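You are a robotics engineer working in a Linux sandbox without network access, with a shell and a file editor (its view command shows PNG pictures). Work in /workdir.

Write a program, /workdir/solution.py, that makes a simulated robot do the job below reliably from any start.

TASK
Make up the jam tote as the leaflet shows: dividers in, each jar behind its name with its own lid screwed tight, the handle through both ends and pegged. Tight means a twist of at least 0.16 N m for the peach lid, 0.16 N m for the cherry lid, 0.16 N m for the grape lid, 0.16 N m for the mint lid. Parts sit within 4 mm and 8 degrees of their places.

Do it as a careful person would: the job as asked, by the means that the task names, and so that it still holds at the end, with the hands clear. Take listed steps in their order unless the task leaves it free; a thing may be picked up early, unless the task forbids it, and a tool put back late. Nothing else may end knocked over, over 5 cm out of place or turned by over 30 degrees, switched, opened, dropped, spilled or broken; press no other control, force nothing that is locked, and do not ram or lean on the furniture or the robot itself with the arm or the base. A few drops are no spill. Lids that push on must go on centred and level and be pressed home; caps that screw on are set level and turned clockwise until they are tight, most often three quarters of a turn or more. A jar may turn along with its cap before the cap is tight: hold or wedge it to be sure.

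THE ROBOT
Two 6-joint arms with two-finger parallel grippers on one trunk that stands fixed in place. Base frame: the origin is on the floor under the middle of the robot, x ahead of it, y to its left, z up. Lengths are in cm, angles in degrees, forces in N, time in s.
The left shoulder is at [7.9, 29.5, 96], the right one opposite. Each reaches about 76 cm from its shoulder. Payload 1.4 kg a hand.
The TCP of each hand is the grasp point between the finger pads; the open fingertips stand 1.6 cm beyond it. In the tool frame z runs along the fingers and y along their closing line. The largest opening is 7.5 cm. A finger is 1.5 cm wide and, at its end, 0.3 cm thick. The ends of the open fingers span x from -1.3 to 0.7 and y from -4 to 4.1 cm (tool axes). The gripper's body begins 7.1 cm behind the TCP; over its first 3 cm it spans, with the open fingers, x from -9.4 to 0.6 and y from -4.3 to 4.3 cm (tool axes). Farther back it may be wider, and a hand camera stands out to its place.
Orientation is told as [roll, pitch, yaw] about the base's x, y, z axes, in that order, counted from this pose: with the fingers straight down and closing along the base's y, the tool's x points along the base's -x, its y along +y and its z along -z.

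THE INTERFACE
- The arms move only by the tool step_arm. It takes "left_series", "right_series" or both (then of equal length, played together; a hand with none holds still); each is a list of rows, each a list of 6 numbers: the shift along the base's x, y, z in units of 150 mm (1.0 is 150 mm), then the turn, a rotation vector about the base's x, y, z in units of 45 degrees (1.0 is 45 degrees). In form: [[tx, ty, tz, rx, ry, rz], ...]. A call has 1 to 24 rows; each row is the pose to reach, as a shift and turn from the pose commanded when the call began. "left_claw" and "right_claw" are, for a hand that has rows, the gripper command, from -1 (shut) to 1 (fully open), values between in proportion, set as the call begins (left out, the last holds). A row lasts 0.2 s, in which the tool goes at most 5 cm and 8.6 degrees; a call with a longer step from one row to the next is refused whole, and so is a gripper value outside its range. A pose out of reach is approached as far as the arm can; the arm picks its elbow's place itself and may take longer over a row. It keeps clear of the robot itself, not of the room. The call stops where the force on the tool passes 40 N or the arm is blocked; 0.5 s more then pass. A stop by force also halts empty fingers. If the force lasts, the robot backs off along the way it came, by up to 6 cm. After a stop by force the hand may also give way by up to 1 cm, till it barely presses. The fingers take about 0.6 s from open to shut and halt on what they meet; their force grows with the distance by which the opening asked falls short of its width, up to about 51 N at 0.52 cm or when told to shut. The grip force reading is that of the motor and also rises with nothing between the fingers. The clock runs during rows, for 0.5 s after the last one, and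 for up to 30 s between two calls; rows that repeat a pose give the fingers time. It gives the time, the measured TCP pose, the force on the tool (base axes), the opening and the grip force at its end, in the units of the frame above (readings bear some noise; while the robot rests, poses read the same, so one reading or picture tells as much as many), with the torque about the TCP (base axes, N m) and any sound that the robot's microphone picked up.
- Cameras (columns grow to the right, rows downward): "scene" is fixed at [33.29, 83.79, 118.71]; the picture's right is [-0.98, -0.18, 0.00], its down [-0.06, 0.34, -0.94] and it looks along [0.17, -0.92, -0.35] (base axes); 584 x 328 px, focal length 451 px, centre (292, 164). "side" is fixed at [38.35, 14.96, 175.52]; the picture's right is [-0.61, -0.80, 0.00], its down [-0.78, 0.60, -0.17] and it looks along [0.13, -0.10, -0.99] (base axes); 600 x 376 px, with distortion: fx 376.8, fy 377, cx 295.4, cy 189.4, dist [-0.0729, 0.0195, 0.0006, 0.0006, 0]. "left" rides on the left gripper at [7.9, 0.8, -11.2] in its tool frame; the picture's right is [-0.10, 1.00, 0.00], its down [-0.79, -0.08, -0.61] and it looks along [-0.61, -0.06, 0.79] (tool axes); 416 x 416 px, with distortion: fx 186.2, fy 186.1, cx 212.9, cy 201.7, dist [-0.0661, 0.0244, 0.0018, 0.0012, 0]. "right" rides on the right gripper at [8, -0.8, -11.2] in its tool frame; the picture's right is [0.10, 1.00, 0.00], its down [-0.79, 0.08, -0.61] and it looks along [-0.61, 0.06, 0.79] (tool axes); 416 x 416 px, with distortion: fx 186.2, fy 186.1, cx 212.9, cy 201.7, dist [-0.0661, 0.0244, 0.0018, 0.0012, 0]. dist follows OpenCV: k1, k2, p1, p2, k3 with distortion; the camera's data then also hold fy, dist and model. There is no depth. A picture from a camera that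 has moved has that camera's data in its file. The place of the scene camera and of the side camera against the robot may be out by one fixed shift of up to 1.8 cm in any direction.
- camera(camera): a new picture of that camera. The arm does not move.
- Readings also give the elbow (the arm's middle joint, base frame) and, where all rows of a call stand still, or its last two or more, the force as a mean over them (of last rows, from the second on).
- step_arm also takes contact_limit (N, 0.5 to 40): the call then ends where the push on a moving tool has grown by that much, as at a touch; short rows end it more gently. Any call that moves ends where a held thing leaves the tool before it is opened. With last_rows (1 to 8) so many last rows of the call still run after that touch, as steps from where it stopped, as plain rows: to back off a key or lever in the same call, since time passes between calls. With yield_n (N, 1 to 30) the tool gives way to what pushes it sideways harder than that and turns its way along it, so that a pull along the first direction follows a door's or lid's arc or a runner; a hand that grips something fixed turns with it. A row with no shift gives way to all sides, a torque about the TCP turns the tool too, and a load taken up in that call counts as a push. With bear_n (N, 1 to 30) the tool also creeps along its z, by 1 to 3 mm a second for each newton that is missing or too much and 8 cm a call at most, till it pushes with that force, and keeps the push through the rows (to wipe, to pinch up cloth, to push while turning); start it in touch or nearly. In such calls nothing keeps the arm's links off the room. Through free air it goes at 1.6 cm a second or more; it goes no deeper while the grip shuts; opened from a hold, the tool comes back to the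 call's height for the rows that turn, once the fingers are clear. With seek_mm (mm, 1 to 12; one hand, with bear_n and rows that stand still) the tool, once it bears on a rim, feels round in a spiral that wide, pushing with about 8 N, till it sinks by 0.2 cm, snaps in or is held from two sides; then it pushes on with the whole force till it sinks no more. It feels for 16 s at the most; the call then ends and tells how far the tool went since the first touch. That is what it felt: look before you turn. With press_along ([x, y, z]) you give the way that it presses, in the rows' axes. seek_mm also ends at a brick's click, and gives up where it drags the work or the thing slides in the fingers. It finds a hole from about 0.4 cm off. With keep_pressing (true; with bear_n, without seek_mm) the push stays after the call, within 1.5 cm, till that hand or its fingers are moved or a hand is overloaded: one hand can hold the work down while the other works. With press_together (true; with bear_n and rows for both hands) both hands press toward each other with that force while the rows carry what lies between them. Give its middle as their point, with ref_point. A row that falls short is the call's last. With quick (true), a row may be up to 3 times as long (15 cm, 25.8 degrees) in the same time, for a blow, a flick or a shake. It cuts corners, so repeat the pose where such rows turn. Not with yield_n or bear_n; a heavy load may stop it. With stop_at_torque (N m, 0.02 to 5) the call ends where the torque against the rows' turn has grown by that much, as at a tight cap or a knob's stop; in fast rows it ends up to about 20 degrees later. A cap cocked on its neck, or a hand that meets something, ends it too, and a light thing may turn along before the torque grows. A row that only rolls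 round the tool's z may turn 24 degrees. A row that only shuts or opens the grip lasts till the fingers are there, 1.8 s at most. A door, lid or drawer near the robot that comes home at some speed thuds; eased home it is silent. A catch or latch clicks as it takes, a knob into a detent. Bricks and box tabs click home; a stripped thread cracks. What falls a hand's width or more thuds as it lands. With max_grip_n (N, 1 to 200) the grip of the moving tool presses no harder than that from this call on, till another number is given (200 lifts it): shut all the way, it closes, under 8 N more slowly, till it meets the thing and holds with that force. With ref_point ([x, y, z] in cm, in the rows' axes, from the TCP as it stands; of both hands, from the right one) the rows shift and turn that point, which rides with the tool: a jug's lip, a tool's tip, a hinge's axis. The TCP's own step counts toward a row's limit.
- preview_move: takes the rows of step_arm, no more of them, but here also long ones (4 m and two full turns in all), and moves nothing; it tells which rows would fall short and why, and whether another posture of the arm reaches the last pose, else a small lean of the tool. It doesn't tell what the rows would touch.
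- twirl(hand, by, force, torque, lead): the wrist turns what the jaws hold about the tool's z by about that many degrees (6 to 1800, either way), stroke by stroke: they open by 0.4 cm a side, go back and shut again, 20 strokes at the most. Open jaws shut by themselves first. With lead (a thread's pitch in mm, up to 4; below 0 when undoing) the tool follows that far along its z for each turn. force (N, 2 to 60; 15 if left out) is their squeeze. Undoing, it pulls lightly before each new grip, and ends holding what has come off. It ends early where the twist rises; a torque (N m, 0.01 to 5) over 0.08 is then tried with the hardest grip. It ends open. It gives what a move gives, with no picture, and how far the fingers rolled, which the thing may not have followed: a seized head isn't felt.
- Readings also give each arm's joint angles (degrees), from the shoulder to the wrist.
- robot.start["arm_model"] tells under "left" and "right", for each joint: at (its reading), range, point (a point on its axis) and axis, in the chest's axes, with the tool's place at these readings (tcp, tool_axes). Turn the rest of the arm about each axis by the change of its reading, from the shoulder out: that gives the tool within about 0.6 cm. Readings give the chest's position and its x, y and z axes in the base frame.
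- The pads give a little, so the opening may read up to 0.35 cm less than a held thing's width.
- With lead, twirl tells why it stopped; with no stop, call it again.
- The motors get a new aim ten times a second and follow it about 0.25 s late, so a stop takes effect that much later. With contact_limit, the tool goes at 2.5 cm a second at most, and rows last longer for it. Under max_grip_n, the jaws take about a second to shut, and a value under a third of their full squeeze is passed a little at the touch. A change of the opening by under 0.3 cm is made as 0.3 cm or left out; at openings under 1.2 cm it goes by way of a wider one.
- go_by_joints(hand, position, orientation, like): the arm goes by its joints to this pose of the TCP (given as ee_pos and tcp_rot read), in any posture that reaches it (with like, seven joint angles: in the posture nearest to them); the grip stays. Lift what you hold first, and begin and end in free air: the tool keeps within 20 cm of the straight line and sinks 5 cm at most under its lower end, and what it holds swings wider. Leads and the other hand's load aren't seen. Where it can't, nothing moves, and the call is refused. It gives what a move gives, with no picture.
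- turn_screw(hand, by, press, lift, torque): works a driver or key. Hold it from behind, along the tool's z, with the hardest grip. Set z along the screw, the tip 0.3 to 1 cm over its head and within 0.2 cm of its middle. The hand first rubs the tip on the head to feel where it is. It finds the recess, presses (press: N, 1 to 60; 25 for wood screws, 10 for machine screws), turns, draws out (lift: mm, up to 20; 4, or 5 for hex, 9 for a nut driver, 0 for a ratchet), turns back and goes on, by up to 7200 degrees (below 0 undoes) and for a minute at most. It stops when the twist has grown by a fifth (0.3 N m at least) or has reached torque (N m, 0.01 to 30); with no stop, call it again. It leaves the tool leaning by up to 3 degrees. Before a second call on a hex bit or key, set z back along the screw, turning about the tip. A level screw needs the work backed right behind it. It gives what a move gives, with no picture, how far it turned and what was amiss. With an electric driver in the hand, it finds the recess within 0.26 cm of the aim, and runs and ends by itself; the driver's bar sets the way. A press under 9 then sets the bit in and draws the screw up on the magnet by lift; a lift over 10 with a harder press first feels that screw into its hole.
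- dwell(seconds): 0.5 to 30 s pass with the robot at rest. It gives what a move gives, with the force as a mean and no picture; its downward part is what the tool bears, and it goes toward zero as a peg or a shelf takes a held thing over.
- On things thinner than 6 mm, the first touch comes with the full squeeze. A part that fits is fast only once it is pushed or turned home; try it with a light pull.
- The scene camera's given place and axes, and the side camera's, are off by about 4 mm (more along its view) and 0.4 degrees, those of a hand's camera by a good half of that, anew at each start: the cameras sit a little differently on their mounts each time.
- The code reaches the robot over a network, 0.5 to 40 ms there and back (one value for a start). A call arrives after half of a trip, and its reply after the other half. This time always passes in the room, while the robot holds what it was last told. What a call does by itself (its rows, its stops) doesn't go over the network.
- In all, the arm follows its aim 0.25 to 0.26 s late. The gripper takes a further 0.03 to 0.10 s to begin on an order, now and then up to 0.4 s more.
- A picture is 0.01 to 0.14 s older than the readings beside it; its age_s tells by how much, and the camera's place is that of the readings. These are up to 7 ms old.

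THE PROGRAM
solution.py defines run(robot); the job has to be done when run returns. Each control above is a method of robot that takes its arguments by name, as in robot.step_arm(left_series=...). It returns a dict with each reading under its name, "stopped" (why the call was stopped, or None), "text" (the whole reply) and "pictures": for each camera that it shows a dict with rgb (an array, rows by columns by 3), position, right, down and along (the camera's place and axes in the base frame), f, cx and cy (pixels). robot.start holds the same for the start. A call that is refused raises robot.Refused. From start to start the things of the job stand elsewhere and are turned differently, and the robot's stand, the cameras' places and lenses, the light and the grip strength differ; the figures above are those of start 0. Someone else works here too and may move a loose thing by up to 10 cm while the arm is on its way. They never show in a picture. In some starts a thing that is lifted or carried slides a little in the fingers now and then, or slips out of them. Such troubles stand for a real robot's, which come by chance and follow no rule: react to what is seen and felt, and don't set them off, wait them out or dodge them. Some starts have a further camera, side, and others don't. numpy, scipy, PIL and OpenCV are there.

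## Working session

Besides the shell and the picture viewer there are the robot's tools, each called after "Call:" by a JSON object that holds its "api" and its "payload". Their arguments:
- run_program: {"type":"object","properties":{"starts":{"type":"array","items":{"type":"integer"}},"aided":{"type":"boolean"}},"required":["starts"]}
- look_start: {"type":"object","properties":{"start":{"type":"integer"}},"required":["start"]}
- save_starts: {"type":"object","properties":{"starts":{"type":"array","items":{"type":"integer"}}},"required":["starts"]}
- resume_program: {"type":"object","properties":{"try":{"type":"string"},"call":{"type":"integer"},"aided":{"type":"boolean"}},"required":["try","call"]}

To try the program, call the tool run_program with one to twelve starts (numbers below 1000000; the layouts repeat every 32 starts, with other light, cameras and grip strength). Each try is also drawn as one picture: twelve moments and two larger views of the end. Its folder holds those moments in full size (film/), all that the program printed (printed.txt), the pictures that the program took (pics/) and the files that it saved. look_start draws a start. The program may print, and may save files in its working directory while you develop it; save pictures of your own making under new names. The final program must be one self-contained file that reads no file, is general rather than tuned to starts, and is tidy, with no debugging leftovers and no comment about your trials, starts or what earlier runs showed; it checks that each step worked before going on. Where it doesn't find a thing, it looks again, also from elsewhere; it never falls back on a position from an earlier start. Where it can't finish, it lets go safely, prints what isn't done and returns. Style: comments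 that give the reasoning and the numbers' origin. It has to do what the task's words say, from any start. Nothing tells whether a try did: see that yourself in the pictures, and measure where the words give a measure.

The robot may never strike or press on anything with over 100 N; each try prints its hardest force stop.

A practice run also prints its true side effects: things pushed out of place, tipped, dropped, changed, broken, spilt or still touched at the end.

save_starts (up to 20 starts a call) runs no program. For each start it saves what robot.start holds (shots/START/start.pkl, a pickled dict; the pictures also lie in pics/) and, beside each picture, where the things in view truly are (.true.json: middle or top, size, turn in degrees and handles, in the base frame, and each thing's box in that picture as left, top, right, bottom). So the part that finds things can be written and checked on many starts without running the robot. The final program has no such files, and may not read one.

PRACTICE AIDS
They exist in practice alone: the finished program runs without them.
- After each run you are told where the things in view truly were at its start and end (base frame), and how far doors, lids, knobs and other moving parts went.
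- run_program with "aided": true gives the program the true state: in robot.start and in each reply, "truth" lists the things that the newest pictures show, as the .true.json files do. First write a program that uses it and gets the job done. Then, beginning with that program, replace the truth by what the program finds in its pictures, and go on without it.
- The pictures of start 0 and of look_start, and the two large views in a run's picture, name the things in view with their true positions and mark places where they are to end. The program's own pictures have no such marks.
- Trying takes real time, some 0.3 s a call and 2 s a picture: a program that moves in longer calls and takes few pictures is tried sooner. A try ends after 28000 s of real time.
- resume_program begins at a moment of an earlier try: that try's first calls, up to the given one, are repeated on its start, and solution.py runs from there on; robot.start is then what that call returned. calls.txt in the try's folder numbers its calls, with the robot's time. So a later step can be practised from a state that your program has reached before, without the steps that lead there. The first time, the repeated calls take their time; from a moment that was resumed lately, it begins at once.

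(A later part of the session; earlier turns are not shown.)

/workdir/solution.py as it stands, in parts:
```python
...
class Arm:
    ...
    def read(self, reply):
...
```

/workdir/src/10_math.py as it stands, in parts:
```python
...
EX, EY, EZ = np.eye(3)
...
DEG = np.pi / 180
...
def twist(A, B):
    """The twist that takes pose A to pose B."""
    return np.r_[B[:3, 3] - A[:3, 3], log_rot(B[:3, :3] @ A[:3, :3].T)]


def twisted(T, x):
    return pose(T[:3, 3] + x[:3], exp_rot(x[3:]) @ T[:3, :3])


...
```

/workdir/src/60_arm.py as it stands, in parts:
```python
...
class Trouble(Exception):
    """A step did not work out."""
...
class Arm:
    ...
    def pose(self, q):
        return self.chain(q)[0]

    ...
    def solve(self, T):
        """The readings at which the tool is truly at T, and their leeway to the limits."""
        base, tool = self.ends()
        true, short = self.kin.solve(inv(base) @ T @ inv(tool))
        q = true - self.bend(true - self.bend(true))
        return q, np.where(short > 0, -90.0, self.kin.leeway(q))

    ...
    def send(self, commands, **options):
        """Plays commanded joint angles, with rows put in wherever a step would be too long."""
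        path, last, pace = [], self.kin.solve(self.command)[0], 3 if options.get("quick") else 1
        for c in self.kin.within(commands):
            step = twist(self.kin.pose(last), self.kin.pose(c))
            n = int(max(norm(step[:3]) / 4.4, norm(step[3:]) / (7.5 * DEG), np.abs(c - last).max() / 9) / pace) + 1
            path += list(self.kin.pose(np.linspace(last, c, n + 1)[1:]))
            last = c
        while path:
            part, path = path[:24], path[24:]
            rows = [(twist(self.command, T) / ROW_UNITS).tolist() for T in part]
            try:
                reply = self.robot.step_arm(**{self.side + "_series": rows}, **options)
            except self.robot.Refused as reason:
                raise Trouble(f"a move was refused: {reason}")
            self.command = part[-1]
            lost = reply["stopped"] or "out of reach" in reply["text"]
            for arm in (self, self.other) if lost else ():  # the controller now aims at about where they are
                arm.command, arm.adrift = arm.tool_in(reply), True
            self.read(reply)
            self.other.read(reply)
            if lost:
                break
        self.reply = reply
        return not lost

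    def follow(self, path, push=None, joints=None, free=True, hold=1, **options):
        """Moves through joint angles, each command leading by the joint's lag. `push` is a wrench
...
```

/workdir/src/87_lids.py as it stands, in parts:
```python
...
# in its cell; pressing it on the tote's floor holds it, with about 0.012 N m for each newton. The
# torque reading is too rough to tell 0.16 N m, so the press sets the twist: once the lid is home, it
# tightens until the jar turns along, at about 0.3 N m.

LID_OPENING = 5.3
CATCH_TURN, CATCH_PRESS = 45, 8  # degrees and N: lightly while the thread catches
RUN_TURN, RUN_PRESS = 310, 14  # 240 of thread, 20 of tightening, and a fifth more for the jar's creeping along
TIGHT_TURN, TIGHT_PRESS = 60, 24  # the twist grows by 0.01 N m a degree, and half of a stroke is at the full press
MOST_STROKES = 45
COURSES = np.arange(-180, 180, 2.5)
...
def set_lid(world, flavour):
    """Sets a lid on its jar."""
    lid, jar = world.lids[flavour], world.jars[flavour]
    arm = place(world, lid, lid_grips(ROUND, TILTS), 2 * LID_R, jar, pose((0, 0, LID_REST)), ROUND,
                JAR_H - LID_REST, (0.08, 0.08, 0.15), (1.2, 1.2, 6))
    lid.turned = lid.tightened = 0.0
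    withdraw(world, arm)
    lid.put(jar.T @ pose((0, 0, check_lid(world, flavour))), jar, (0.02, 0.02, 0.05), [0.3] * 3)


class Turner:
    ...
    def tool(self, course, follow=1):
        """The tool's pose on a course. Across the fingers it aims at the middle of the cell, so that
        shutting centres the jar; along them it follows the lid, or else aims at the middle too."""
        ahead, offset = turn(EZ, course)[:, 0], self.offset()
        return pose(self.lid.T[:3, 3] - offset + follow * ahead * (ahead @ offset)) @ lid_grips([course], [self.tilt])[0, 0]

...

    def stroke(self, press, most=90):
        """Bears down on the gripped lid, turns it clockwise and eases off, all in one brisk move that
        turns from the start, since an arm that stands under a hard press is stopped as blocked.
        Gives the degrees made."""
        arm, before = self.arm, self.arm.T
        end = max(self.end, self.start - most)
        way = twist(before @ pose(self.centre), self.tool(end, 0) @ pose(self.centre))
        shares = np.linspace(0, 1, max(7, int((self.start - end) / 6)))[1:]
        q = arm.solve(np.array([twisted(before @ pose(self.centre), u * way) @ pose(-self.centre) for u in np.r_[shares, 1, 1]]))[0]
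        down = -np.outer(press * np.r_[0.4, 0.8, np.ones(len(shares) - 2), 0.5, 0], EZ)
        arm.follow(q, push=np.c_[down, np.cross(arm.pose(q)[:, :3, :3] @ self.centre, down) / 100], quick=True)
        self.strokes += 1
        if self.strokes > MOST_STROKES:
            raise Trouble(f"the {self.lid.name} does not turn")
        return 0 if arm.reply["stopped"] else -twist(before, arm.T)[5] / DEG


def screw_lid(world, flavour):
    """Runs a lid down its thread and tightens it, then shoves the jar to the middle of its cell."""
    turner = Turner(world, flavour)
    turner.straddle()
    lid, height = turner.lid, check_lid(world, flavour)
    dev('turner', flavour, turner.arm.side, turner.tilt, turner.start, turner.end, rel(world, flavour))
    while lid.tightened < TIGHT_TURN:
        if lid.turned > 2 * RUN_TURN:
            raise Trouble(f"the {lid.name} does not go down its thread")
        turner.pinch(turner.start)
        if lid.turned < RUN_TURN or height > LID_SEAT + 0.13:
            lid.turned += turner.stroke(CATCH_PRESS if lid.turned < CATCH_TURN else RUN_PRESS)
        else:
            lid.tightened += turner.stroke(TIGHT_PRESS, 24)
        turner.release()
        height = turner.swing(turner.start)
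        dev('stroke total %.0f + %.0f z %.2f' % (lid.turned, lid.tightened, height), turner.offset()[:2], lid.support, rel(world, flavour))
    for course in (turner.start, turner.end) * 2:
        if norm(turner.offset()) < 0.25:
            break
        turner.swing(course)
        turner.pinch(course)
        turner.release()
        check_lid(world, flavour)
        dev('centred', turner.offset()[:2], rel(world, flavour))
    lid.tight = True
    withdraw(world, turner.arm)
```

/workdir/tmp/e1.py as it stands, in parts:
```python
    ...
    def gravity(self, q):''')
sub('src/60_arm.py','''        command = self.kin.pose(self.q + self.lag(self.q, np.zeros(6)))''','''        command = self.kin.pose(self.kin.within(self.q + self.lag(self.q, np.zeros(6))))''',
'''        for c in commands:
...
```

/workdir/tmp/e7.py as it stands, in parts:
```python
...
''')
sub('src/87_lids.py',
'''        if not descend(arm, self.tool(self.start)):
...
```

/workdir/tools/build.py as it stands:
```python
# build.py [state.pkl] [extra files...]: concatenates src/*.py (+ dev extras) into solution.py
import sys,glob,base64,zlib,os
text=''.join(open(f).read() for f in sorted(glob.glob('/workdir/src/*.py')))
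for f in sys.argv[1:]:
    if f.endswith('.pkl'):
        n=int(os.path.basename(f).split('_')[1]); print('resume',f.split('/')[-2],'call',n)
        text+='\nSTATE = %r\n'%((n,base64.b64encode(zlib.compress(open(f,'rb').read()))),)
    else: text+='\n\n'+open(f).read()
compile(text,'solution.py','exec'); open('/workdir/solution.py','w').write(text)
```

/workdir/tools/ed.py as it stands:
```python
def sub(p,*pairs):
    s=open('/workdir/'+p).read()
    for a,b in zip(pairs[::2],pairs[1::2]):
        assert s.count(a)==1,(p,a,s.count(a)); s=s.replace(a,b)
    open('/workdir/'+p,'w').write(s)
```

```bash
cd /workdir
python3 - <<'EOF'
import sys; sys.path.insert(0,'tools')
from ed import sub
sub('src/60_arm.py', '''self.kin.solve(self.command)[0], 3 if options.get("quick") else 1''', '''self.kin.solve(self.command)[0], 3.35 if options.get("quick") else 1''')
sub('src/87_lids.py', '''# torque reading is too rough to tell 0.16 N m, so the press sets the twist: once the lid is home, it
# tightens until the jar turns along, at about 0.3 N m.
''', '''# torque reading is too rough to tell 0.16 N m, so the press sets the twist: a lid is home after 240
# degrees, and then gains 0.011 N m a degree until the jar turns along, at 0.25 to 0.3 N m.
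''',
'''RUN_TURN, RUN_PRESS = 310, 14  # 240 of thread, 20 of tightening, and a fifth more for the jar's creeping along
TIGHT_TURN, TIGHT_PRESS = 60, 24  # the twist grows by 0.01 N m a degree, and half of a stroke is at the full press
''', '''RUN_TURN, RUN_PRESS = 300, 14  # 240 of thread, and a quarter more for the jar's creeping along
TIGHT_STROKES, TIGHT_PRESS = 5, 26  # each makes 5 to 20 degrees under the full press
''',
'''    def stroke(self, press, most=90):
        """Bears down on the gripped lid, turns it clockwise and eases off, all in one brisk move that
        turns from the start, since an arm that stands under a hard press is stopped as blocked.
        Gives the degrees made."""
        arm, before = self.arm, self.arm.T
        end = max(self.end, self.start - most)
        way = twist(before @ pose(self.centre), self.tool(end, 0) @ pose(self.centre))
        shares = np.linspace(0, 1, max(7, int((self.start - end) / 6)))[1:]
        q = arm.solve(np.array([twisted(before @ pose(self.centre), u * way) @ pose(-self.centre) for u in np.r_[shares, 1, 1]]))[0]
        down = -np.outer(press * np.r_[0.4, 0.8, np.ones(len(shares) - 2), 0.5, 0], EZ)
        arm.follow(q, push=np.c_[down, np.cross(arm.pose(q)[:, :3, :3] @ self.centre, down) / 100], quick=True)
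        self.strokes += 1
        if self.strokes > MOST_STROKES:
            raise Trouble(f"the {self.lid.name} does not turn")
        return 0 if arm.reply["stopped"] else -twist(before, arm.T)[5] / DEG
''', '''    def stroke(self, end, shares, presses):
        """Turns the gripped lid clockwise toward a course, row by row by these shares of the way and
        bearing down with these forces. Gives the degrees made."""
        arm, before = self.arm, self.arm.T @ pose(self.centre)
        way = twist(before, self.tool(end, 0) @ pose(self.centre))
        q = arm.solve(np.array([twisted(before, u * way) @ pose(-self.centre) for u in shares]))[0]
        down = -np.outer(presses, EZ)
        arm.follow(q, push=np.c_[down, np.cross(arm.pose(q)[:, :3, :3] @ self.centre, down) / 100], quick=True)
        self.strokes += 1
        if self.strokes > MOST_STROKES:
            raise Trouble(f"the {self.lid.name} does not turn")
        return -twist(before, arm.T)[5] / DEG

    def run_down(self, press):
        """An even stroke over the whole arc."""
        n = max(6, int((self.start - self.end) / 6) - 1)
        return self.stroke(self.end, np.r_[np.arange(1, n + 1) / n, 1, 1], press * np.r_[0.4, 0.8, np.ones(n - 2), 0.5, 0])

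    def tighten(self):
        """A brisk stroke, since an arm that bears down hard for a second is stopped as blocked."""
        return self.stroke(max(self.end, self.start - 26), (0.02, 0.04, 0.1, 0.65, 1, 1, 1),
                           TIGHT_PRESS * np.array([0, 0.5, 1, 1, 1, 0.5, 0]))
''',
'''    while lid.tightened < TIGHT_TURN:''', '''    while lid.tightened < TIGHT_STROKES:''',
'''            lid.turned += turner.stroke(CATCH_PRESS if lid.turned < CATCH_TURN else RUN_PRESS)
        else:
            lid.tightened += turner.stroke(TIGHT_PRESS, 24)
''', '''            lid.turned += turner.run_down(CATCH_PRESS if lid.turned < CATCH_TURN else RUN_PRESS)
        else:
            lid.tightened += turner.tighten() > 5
''',
'''    lid.turned = lid.tightened = 0.0''', '''    lid.turned = lid.tightened = 0''')
EOF
cat src/90_job.py; cat tools/lids.py
```

```text
# ---------------------------------------------------------------- the job

ORDER = ("peach", "mint", "grape", "cherry")  # the end cells first, while their neighbours leave room
ATTEMPTS = 6


def next_loose(world, things, near):
    """Of several like things, the one that is in a hand, or else the loose one nearest to a point."""
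    return min((t for t in things if not isinstance(t.parent, Thing)),
               key=lambda t: np.inf if t.local is None else (t.parent is None) * (norm(t.T[:3, 3] - near) + 100 * t.astray))


def verify(world, thing, goal, arm):
    """Looks whether a thing sits at its goal in its parent's frame. If not, it counts as loose again."""
    world.look(arm, arm.other, focus=[world.tote, thing])
    if not seen(thing):
        inspect(world, arm, outline(thing.shape, thing.T), [thing])
    miss = twist(goal, thing.local)[:3]
    dev('verify', thing.name, miss, angle(thing.local[:3, 2], EZ), thing.support)
    if not seen(thing, 0.3):
        thing.lose()
        raise Trouble(f"the {thing.name} does not show in its place")
    if np.hypot(*miss[:2]) > 0.5 or abs(miss[2]) > 0.3 or angle(thing.local[:3, 2], EZ) > 7:
        thing.put(thing.T, None, [0.2] * 3, [2] * 3)
        raise Trouble(f"the {thing.name} does not sit in its place")


def insert_divider(world, y):
    tote, goal, yaws = world.tote, pose((0, y, FLOOR_Z)), (0, 180)
    divider = next_loose(world, world.dividers, apply(tote.T, goal[:3, 3]))
    arm = place(world, divider, grips_at((0, 0, 2.5), yaws, TILTS), DIVIDER_T, tote, goal, yaws,
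                WALL_Z - FLOOR_Z, (0.08, 0.08, 0.25), (3, 1.5, 1))
    withdraw(world, arm)
    verify(world, divider, goal, arm)
    divider.put(tote.T @ goal, tote, (0.05, 0.06, 0.02), (1, 0.3, 0.7))


def insert_jar(world, flavour):
    """Takes a jar by its neck, which is 3.9 cm across, and sets it into its cell."""
    tote, jar, goal = world.tote, world.jars[flavour], cell(flavour)
    arm = place(world, jar, grips_at((0, 0, 5.13), ROUND, TILTS), 3.9, tote, goal, ROUND,
                WALL_Z - FLOOR_Z, (0.13, 0.13, 0.25), (2.5, 2.5, 10))
    withdraw(world, arm)
    verify(world, jar, goal, arm)
    jar.put(tote.T @ pose(np.r_[jar.local[:2, 3], FLOOR_Z]), tote, (0.15, 0.15, 0.02), [0.3] * 3)


def fallen(thing):
    """Whether a loose thing lies on its side, or did when it was taken; the handle, on the bare board."""
    if thing.local is None or isinstance(thing.parent, Thing):
        return False
    T = thing.rest if thing.parent else thing.T
    return T[2, 3] < BAR_HALF[2] + 0.4 if thing.shape is BAR else abs(T[2, 2]) < 0.7


def stand_up(world, thing):
    """Pinches a fallen jar by its body, or a flat divider by its ends, and stands it on the board."""
    tilts, spots = np.arange(-135, 136, 5.0), free_spots(world, thing, np.eye(3), x=(-14, 2))
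    if thing.shape is not DIVIDER:
        return set_up(world, thing, grips_at((0, 0, 3.3), ROUND, tilts), 2 * JAR_R, spots)
    # Either long edge may be its top.
    grips, flip = grips_at((0, 0, 2.3), (90, -90), tilts), about(DIVIDER.middle, turn(EX, 180))
    set_up(world, thing, np.hstack([grips, flip @ grips]), 2 * DIVIDER_HALF, np.vstack([spots, spots @ flip]))
    if thing.T[2, 2] < 0:
        thing.put(thing.T @ flip)


def to_do(world):
    """The steps that are still open, in the leaflet's order: (what, function, its arguments)."""
    tote, bar = world.tote, world.bar
    empty = lambda things, host, side: not any(t.parent is host and t.local[1, 3] * side > 0 for t in things)
    name = lambda side: "left" if side > 0 else "right"
    steps = [(f"stand the {t.name} up", stand_up, [t]) for t in [*world.dividers, *world.jars.values()] if fallen(t)]
    steps += [(f"put the {name(y)} divider in", insert_divider, [y]) for y in SLOT_Y if empty(world.dividers, tote, y)]
    steps += [(f"put the {f} jar behind its name", insert_jar, [f]) for f in ORDER if world.jars[f].parent is not tote]
    for f in ORDER:
        steps += [(f"set the {f} lid on", set_lid, [f])] * (world.lids[f].parent is not world.jars[f])
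        steps += [(f"screw the {f} lid tight", screw_lid, [f])] * (not world.lids[f].tight)
    steps += [("lift the handle off the board", perch_bar, [])] * int(fallen(bar))
    steps += [("put the handle through both ends", thread_bar, [])] * (bar.parent is not tote)
    return steps + [(f"peg the handle's {name(k)} end", insert_peg, [k]) for k in (1, -1) if empty(world.pegs, bar, k)]


def recover(world):
    """After a trouble: finds out what the hands still hold, frees them otherwise, and looks at the tote."""
    for arm in world.arms:
        if arm.held:
            arm.grip(0, rows=5)
            if arm.gap < 0.6 * arm.pinch:
                arm.held.lose()
                arm.held = None
        if not arm.held:
            if arm.shut:
                arm.grip(min(arm.gap + 1.0, WIDEST))
            withdraw(world, arm)
    arm, tote = min(world.arms, key=lambda a: (a.held is not None, norm(a.T[:3, 3]))), world.tote
    tote.disturb(1.5)
    tote.astray = not (inspect(world, arm, outline(TOTE, tote.T), [tote], 22) and seen(tote))


def work(world):
    """Does the open steps one by one, each up to ATTEMPTS times."""
    tries, troubled = collections.Counter(), False
    while steps := to_do(world):
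        what, step, arguments = steps[0]
        if tries[what] >= ATTEMPTS:
            return
        try:
            if troubled:
                troubled = False
                recover(world)
            require(world, world.tote)
            search_for(world, [t for t in world.things if t.parent is None and (t.local is None or t.astray) and not t.missed])
            if to_do(world)[:1] != steps[:1]:
                continue
            step(world, *arguments)
            tries[what] += 1
            save_state(what.replace(' ', '-').replace("'", ''))
        except Trouble as trouble:
            print(f"Trouble ({what}): {trouble}")
            tries[what] += 1
            troubled = True


def finish(world):
    """Puts down what is still in a hand, and takes both hands away from the work."""
    for arm in world.arms:
        try:
            if arm.held and not (arm.held is world.bar and (at_post(world, 1)[1] or at_post(world, -1)[1])):
                put_down(world, arm)
            elif arm.shut:
                arm.grip(min(arm.gap + 1.2, WIDEST))
                arm.held = None
            park(world, arm)
        except Trouble as trouble:
            print(f"Trouble (clearing the {arm.side} hand): {trouble}")


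def run(robot):
    world = World(robot)
    try:
        survey(world)
    except Trouble as trouble:
        print(f"Trouble (looking round): {trouble}")
    else:
        work(world)
        finish(world)
    left = [what for what, _, _ in to_do(world)]
    print("Not done: " + "; ".join(left) if left else "The tote is made up.")
import sys,re,glob
for f in sorted(glob.glob('/workdir/runs/%s_start*/dev.txt'%sys.argv[1])):
    cur=None; out={}
    for l in open(f):
        m=re.match(r'\[(\d+)\] turner (\w+) (\w+) (\d+) (\S+) (\S+) REL (\S+)',l)
        if m: cur=out.setdefault(m[2],dict(h='',r=[],last=float(m[7]),tot=0,stop=0,c=0,off='')); cur['h']+=m[3][0]+m[4]+'/%d '%(float(m[5])-float(m[6]))
        m=re.match(r'\[(\d+)\] stroke total (\d+) \+ (\d+) z (\S+) .*REL (\S+) (\S+)',l)
        if m and cur: cur['tot']-=(float(m[5])-cur['last']+180)%360-180; cur['last']=float(m[5]); cur['r'].append((int(m[2]),int(m[3]),round(cur['tot'])))
        if 'STOPPED' in l and cur: cur['stop']+=1
        if 'centred' in l and cur: cur['c']+=1
    print(f.split('/')[-2].split('start')[1],*['%s %sn%d s%d c%d %s>%s |'%(k[:2],v['h'],len(v['r']),v['stop'],v['c'],[x[2] for x in v['r'] if not x[1]][-2:],[x[2] for x in v['r'] if x[1]]) for k,v in out.items()])
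```

```bash
cd /workdir && cat src/88_handle.py
```

```text
# ---------------------------------------------------------------- the handle and its pegs
# The handle is held by one end and pushed in from outside, through the near post and then the far
# one. Places along that way are given as how far the handle's middle is from the tote's.

POST_Y = (POST_IN + POST_OUT) / 2
NEAR_FACE, FAR_FACE = BAR_HALF[1] + POST_OUT, BAR_HALF[1] - POST_IN  # where the tip meets a post
BAR_DIAGONAL, BAR_OPENING = 2 * np.hypot(BAR_HALF[0], BAR_HALF[2]), 2.9
HALF_TURNS = poses(np.zeros(3), turns(2, [0, 180]))
PEG_IN = 0.75  # a peg is guided this far; deeper, the fingers would meet the post
PEG_LEAN = 6  # degrees outward, which takes its head 2 mm off the post and which the hole's play allows


def bar_pose(y):
    return pose((0, y, HOLE_Z))


def bar_grips():
    """Only a hand that leans far forward reaches the handle's rests, so it is pinched 1 cm from an end
    across its diagonal: exactly, or it would roll. One column for each way round that it may lie."""
    lean = np.arctan2(BAR_HALF[2], BAR_HALF[0]) / DEG
    R = (turn(EY, -lean) @ aimed(np.array([-90.0, 90.0])[:, None], np.arange(-50, 51, 5.0))).reshape(-1, 3, 3)
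    grips = np.vstack([poses((0, k * (BAR_HALF[1] - 1), 0) - R @ GRIP_POINT, R) for k in (-1, 1)])
    return HALF_TURNS @ grips[:, None]


def rate_threading(world, arm, grips, strict=True):
    """The merit of grips for the whole way in, from the side on which they hold the handle."""
    sides = np.sign(grips[..., 1, 3])
    return np.min([rate(world, arm, world.tote.T @ poses(np.multiply.outer(y * sides, EY) + HOLE_Z * EZ, np.eye(3)) @ grips,
                        BAR_OPENING, [world.bar], 2, strict) for y in np.linspace(0, NEAR_FACE + 1.5, 3)], 0)


def at_post(world, end):
    """How far the handle's axis passes from the middle of a post's hole, and whether it is in it."""
    T = inv(world.tote.T) @ world.bar.T
    distance = (end * POST_Y - T[1, 3]) / (T[1, 1] + 1e-9)
    miss = norm(T[:3, 3] + distance * T[:3, 1] - (0, end * POST_Y, HOLE_Z))
    return miss, miss < 0.5 and abs(distance) < BAR_HALF[1] - 0.1


class Threader:
    """A hand that holds the handle by one end and pushes it in from that side. The tote slides at
    about 4 N, so no move asks for much more than the way that is known to be free."""

    def __init__(self, world):
        self.world, self.bar, self.tote, grips = world, world.bar, world.tote, bar_grips()
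        self.arm = take(world, self.bar, grips, BAR_DIAGONAL, lambda arm: rate_threading(world, arm, grips).max(1))
        entered = at_post(world, 1)[1] or at_post(world, -1)[1]
        self.flip = HALF_TURNS[int(self.bar.T[:3, 1] @ self.tote.T[:3, 1] < 0) if entered else
                               rate_threading(world, self.arm, HALF_TURNS @ inv(self.bar.local), False).argmax()]
        self.side = np.sign((self.flip @ inv(self.bar.local))[1, 3])
        self.watched = None
        self.bias = np.zeros(6)  # by how much the joints have ended short of their aims
        if not entered:
            approach(world, self.arm, self.tool(NEAR_FACE + 1.5))

    @property
    def left(self):
        """The way that the handle still has to go."""
        return self.side * apply(inv(self.tote.T), self.bar.T[:3, 3])[1]

    def tool(self, left):
        return self.tote.T @ bar_pose(self.side * left) @ self.flip @ inv(self.bar.local)

    def look(self, end):
        """Looks at the handle, with the other hand's camera at the post at one end."""
        if self.watched != end:
            ways = [NEAR_FACE + 1.5, NEAR_FACE - 4] if end == self.side else [FAR_FACE, 0, 10, 20]
            hole = apply(self.tote.T, (0, end * POST_Y, HOLE_Z))
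            parts = (TOTE, self.tote.T), (BAR, self.tool(ways[0]) @ self.bar.local)
            watch(self.world, self.arm, [*map(self.tool, ways), self.arm.T], np.vstack([outline(*p, hole, 2.7) for p in parts]))
            self.watched = end
        self.tote.disturb(0.5)
        check_hold(self.world, self.arm, self.tote)

    def move(self, left):
        """Slides the handle to a place on its way. Gives by how much each joint ends short."""
        path = self.arm.line(self.tool(left), 0.6)
        self.arm.follow(path + self.bias, free=False, hold=2)
        return path[-1] - self.arm.q

    def line_up(self, face):
        """Brings the tip to 3 mm before a post from straight behind, so that it will go straight on."""
        for _ in range(3):
            self.move(face + 1.6)
            self.bias = np.clip(self.bias + 0.6 * self.move(face + 0.3), -0.7, 0.7)
            if at_post(self.world, self.side if face == NEAR_FACE else -self.side)[0] < 0.17:
                break

    def nudge(self, way):
        """Carries on along the handle by a short way."""
        self.arm.carry_on(shifted(self.arm.T, -self.side * way * self.tote.T[:3, 1]))

    def advance(self, left):
        """Slides on in steps short enough to notice a jam, and eases off at one."""
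        for aim in np.linspace(self.left, left, int((self.left - left) / 3.5) + 2)[1:]:
            self.move(aim)
            if self.left > aim + 1.0:
                self.move(self.left + 0.5)
                return False
        return True


def thread_bar(world):
    """Puts the handle through both posts. Each move is chosen from what the last pictures show."""
    bar, tote, threader = world.bar, world.tote, Threader(world)
    arm, side = threader.arm, threader.side
    lined_up, jams = False, 0
    for _ in range(36):
        threader.look(side if threader.left > NEAR_FACE - 3 else -side)
        (near, in_near), (far, in_far), left = at_post(world, side), at_post(world, -side), threader.left
        dev('bar', side, 'near %.2f far %.2f y %.2f' % (near, far, left), twist(threader.tool(left) @ bar.local, bar.T) * _TW, arm.gap, arm.force, threader.bias)
        face, miss = (FAR_FACE, far) if in_near else (NEAR_FACE, near)
        if arm.gap < BAR_DIAGONAL - 0.3 or jams > 3:
            raise Trouble("the handle has rolled in the fingers or jams")
        if in_near and in_far:
            if abs(left) < 0.1:
                break
            if 0 < left < 0.8:
                threader.nudge(left)
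            else:
                jams += not threader.advance(0)
        elif in_near and left > face + 2.5:
            jams += not threader.advance(max(left - (3.4 if left > NEAR_FACE - 3 else 6.8), face + 1.6))
        elif lined_up and miss < 0.25 and abs(left - face) < 0.9:
            threader.nudge(left - face + 0.9)
            lined_up = False
        else:
            threader.line_up(face)
            lined_up = True
    if not (at_post(world, 1)[1] and at_post(world, -1)[1]):
        raise Trouble("the handle does not go through the posts")
    let_go(arm, BAR_OPENING, tote)
    bar.put(tote.T @ pose((0, bar.local[1, 3], HOLE_Z - 0.1)), tote, (0.06, 0.2, 0.04), (0.2, 1.5, 0.3))
    withdraw(world, arm)
    verify(world, bar, bar_pose(0), arm)


def perch_bar(world):
    """On the bare board no finger gets under the handle's edge, so it is laid across the empty divider stands."""
    bar, grips = world.bar, bar_grips()
    there = {arm: rate_threading(world, arm, grips).max(1) for arm in world.arms}
    faces = np.vstack([grips_at((0, y, 0.1), (90, -90), np.arange(-35, 50, 10.0)) for y in (-5, 0, 5)])
    spots = free_spots(world, bar, np.eye(3), (-11, -10), (4, 6), STAND_H)[:40]
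    onward = np.array([choose_grip(world, bar, T, grips, BAR_OPENING, there)[0] for T in spots])
    set_up(world, bar, faces.reshape(-1, 1, 4, 4), 2 * BAR_HALF[0], spots[onward >= onward.max(initial=-np.inf) - 2.5])


def insert_peg(world, end):
    """Sets a peg into the handle, outside the post at one end."""
    bar, home = world.bar, pose((0, end * PEG_Y, PEG_Z))
    peg = next_loose(world, world.pegs, apply(bar.T, home[:3, 3]))
    grips = grips_at((0, 0, 2.9), np.arange(-180, 180, 10.0), np.arange(-165, 166, 10.0))
    guided = shifted(home, (SHAFT_H - PEG_IN) * EZ) @ pose(R=turn(EX, -end * PEG_LEAN))
    arm = place(world, peg, grips, 2 * HEAD_R, bar, guided, ROUND, PEG_IN,
                (0.07, 0.07, 0.25), (3, 3, 20), home=(0, end * (PEG_Y + 0.05), 0))
    peg.put(bar.T @ shifted(home, 0.2 * EZ), bar, (0.06, 0.06, 0.4), (2, 2, 2))
    withdraw(world, arm)
    verify(world, peg, home, arm)
```

```bash
cd /workdir && ls runs/043_start4/pics | head -24 | tr '\n' ' '; ls runs/043_start4/pics/*true* 2>/dev/null | head -3; cat tools/mont.py; sed -n 1,30p runs/043_start4/dev.txt | cut -c1-200
```

```text
000_left.json 000_left.png 000_right.json 000_right.png 000_scene.json 000_scene.png 000_side.json 000_side.png 004_left.json 004_left.png 007_right.json 007_right.png 008_left.json 008_left.png 011_left.json 011_left.png 012_right.json 012_right.png 015_right.json 015_right.png 019_left.json 019_left.png 023_left.json 023_left.png import sys
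from PIL import Image, ImageDraw
# mont.py out scale cols crop(l,t,r,b|-) files...
out,sc,cols,crop=sys.argv[1],float(sys.argv[2]),int(sys.argv[3]),sys.argv[4]; F=sys.argv[5:]
ims=[]
for f in F:
    im=Image.open(f).convert('RGB')
    if crop!='-': im=im.crop(tuple(map(int,crop.split(','))))
    im=im.resize((int(im.width*sc),int(im.height*sc)),Image.BICUBIC); ImageDraw.Draw(im).text((3,3),f.split('/')[-1],fill=(255,255,0)); ims.append(im)
w=max(i.width for i in ims); h=max(i.height for i in ims)
W=Image.new('RGB',(w*cols,h*((len(ims)+cols-1)//cols)))
for i,im in enumerate(ims): W.paste(im,((i%cols)*w,(i//cols)*h))
W.save(out)
[7] look True 1.5s l 0.75/206 [ 0.18  1.04 -0.18]
[9] look True 1.3s l 0.67/259 [ 0.11 -0.12 -0.03]
[10] look True 1.7s r 0.75/223 [0.35 0.77 0.18]
[12] look True 1.2s r 0.74/248 [ 0.05  0.21 -0.09]
[12] survey calls 12 11.9s 
[14] travel calls 1 0.0s left at [-11.19   7.5    6.62] course 0 tilt 50 q [-43. -59. 103.   4. -32. -30.] err [ 0.13 -0.04  0.24]
[15] look True 0.3s l 0.78/1321 [0.25 0.2  0.05] | divider 0.79/42 [ 0.11 -0.01  0.    0.03 -0.01 -0.24]
[18] look True 0.3s l 0.74/1132 [-0.02  0.03 -0.04] | divider 0.70/33 [ 0.01  0.    0.   -0.01  0.01 -0.03]
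[18] settle calls 0 0.0s (True, array([ 0.07, -0.05, -0.07,  0.01, -0.14,  0.07]))
[21] pick calls 9 1.1s left divider gap 0.30
[22] travel calls 1 0.1s left at [-0.76  5.31  9.58] course 0 tilt 50 q [-37. -46.  72.  18. -28. -25.] err [ 0.11 -0.03  0.05]
[23] look True 0.5s l 0.78/1792 [-0.03 -0.09  0.03] | tote 0.80/1298 [ 0.03 -0.    0.01 -0.   -0.16 -0.14] | divider 0.68/23 [-0.04 -0.09  0.01  0.25 -0.7  -0.23]
[24] travel calls 1 0.0s right at [-0.86 -8.16 16.8 ] course 45 tilt 49 q [ 10. -55.  69.  38. -37. -19.] err [ 0.17 -0.37 -0.09]
[27] look True 0.9s l 0.78/1679 [-0.03  0.04 -0.06] r 0.77/1248 [ 0.12 -0.11  0.08] | tote 0.82/1898 [ 0.   -0.   -0.    0.03  0.07  0.1 ] | divider 0.61/45 [-0.09  0.11  0.01  0.26  0.03  0.94]
[31] settle calls 4 0.1s (True, array([-0.03,  0.01, -0.28,  0.05,  0.16,  0.16]))
[32] dipped [-0.08  0.1   2.74  0.37  0.54  0.26] 3.1999999999999997
[32] set_in calls 8 1.1s 
[34] press_home calls 2 0.0s (np.True_, array([-0.03,  0.02, -0.05, -0.28, -0.16,  0.06]))
[38] look True 1.0s l 0.82/1850 [-0.02 -0.04 -0.07] r 0.77/1234 [-0.01 -0.01 -0.02] | tote 0.80/2031 [-0.05  0.05  0.    0.    0.05  0.13] | divider 0.88/19 [-0.06  0.01  0.    0.4  -0.03 -0.51]
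[38] verify divider [-0.03 -0.02 -0.05] 0.26834019185695235 (0.8844584451789124, 19)
[38] STATE put-the-left-divider-in
[40] travel calls 1 0.2s left at [-22.2  35.2  26.2] course -10 tilt 15 q [  3. -94.  86.  82.   2.  13.] err [ 0.29 -0.2   0.03]
[41] travel calls 1 0.1s right at [-11.17   2.49   6.62] course -0 tilt 50 q [ 44. -56.  98.   7.  30.  30.] err [0.01 0.17 0.16]
[42] look True 0.3s r 0.77/1318 [-0.09 -0.12 -0.02] | divider 0.66/39 [ 0.04 -0.01 -0.    0.02  0.01  0.02]
[45] look True 0.3s r 0.72/1181 [-0.03  0.02 -0.04] | divider 0.80/31 [ 0.02  0.    0.    0.01  0.   -0.02]
[45] settle calls 0 0.0s (True, array([ 0.05,  0.07, -0.07,  0.03,  0.03,  0.09]))
[48] pick calls 10 1.4s right divider gap 0.30
[49] travel calls 1 0.1s right at [-0.72 -5.31  9.6 ] course -0 tilt 50 q [ 27. -53.  86.  10.  19.  16.] err [-0.08 -0.05 -0.09]
[50] look True 0.4s r 0.78/1649 [0.01 0.06 0.02] | tote 0.81/1197 [-0.02  0.02  0.   -0.01 -0.06  0.05] | divider 0.64/28 [0.03 0.07 0.03 0.18 0.1  0.01]
[51] travel calls 1 0.0s left at [ 0.19  5.76 19.18] course -46 tilt 50 q [-24. -52.  60.  35.  22.   8.] err [-0.03 -0.13  0.07]
```

```bash
cd /workdir && ls runs/043_start4/pics/*.png | wc -l; ls runs/043_start4/film | head -20; python3 tools/mont.py tmp/m.png 0.9 4 - $(ls runs/043_start4/pics/*.png | sed -n '5,20p')
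```

```text
86
00_0s.png
01_26s.png
02_49s.png
03_75s.png
04_99s.png
05_126s.png
06_162s.png
07_209s.png
08_269s.png
09_333s.png
10_412s.png
11_496s.png
```

View /workdir/tmp/m.png

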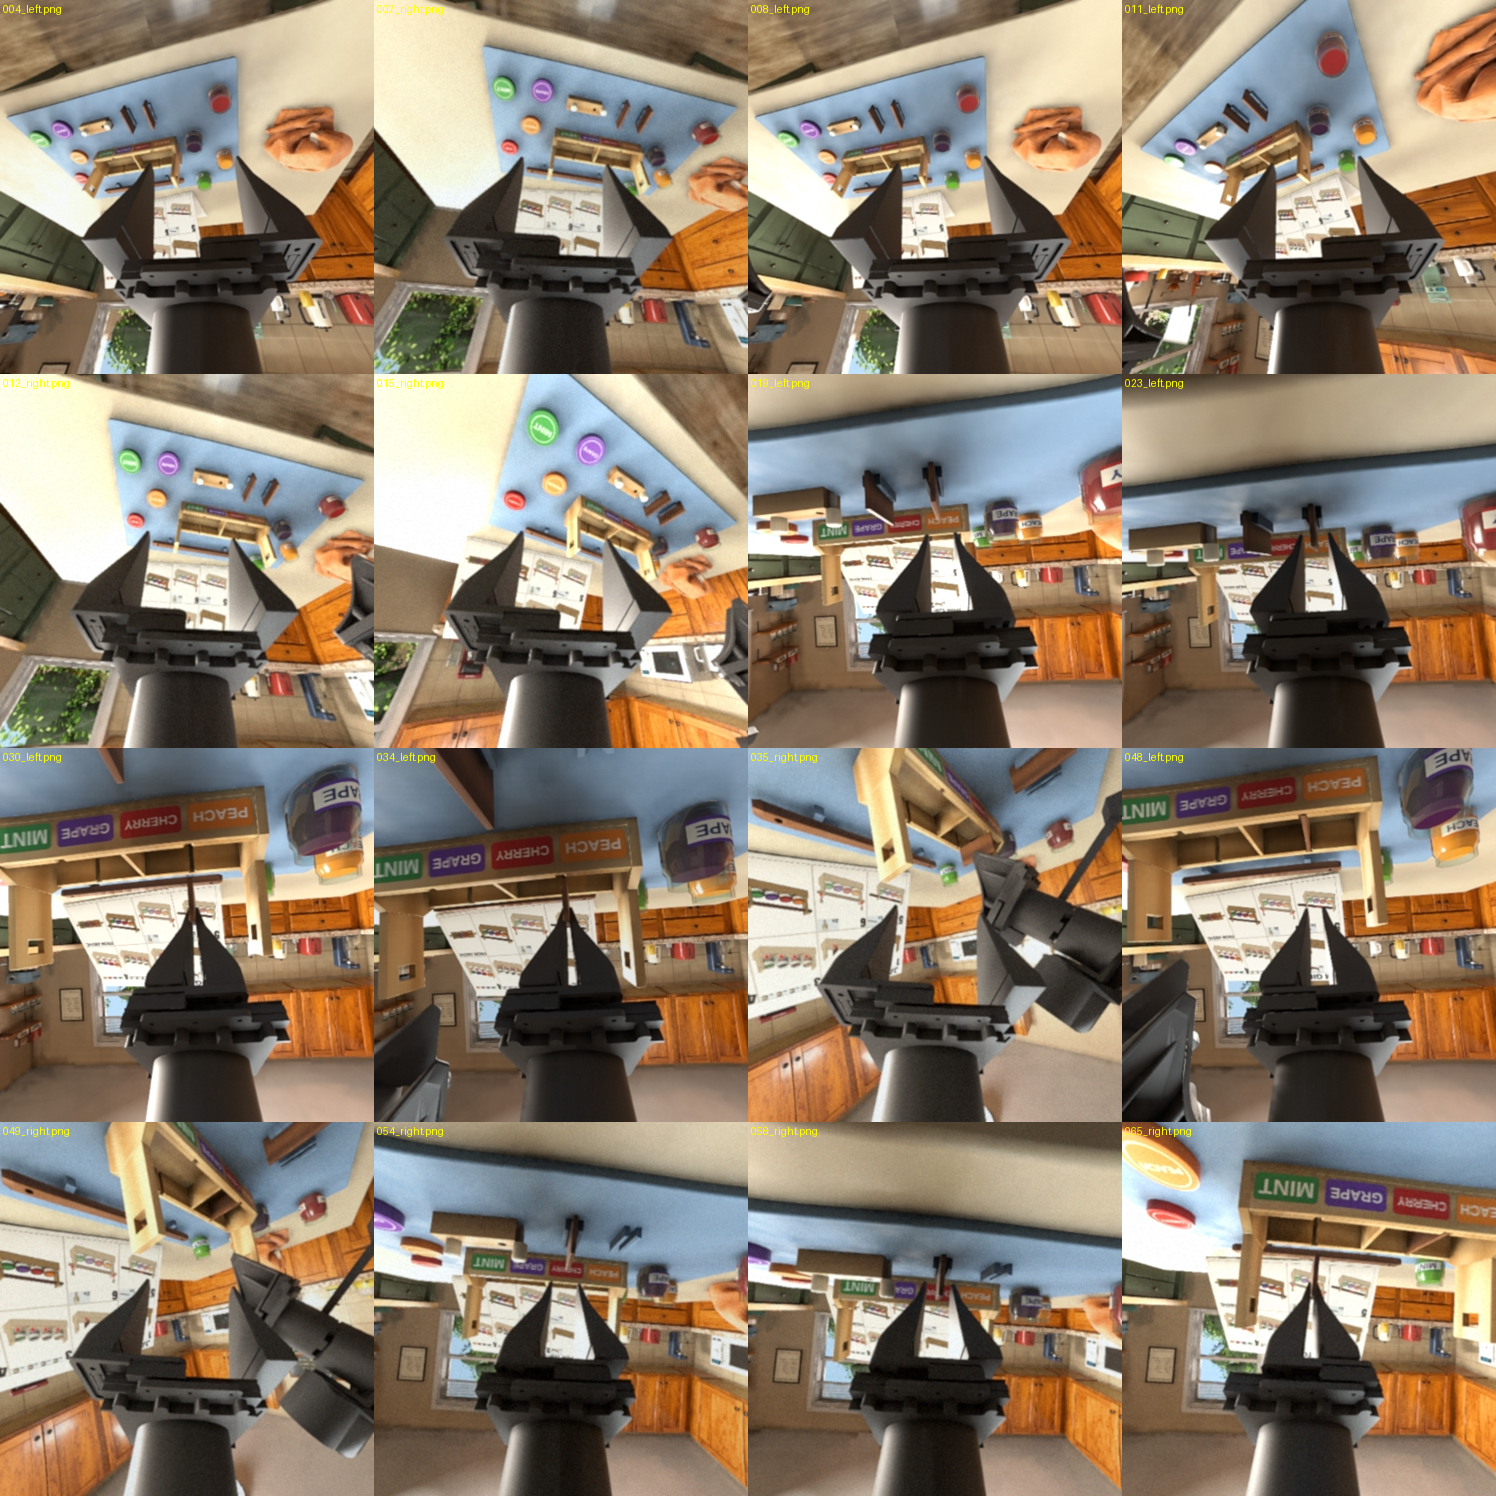

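```bash
cd /workdir && python3 tools/build.py tools/hook.py && python3 -c "import ast;ast.parse(open('solution.py').read())" && grep -n "tighten\b\|tightened" solution.py | head
```

```text
1055:        self.turned = self.tightened = 0.0  # of a lid: the degrees made down its thread, and beyond
2085:    lid.turned = lid.tightened = 0
2162:    def tighten(self):
2174:    while lid.tightened < TIGHT_STROKES:
2181:            lid.tightened += turner.tighten() > 5
2184:        dev('stroke total %.0f + %.0f z %.2f' % (lid.turned, lid.tightened, height), turner.offset()[:2], lid.support, rel(world, flavour))
2588:        for k, v in dict(last=None, astray=False, handled=False, rest=None, weight=0.3, tightened=0.0, missed=False, shunned=[]).items(): t.__dict__.setdefault(k, v)
```

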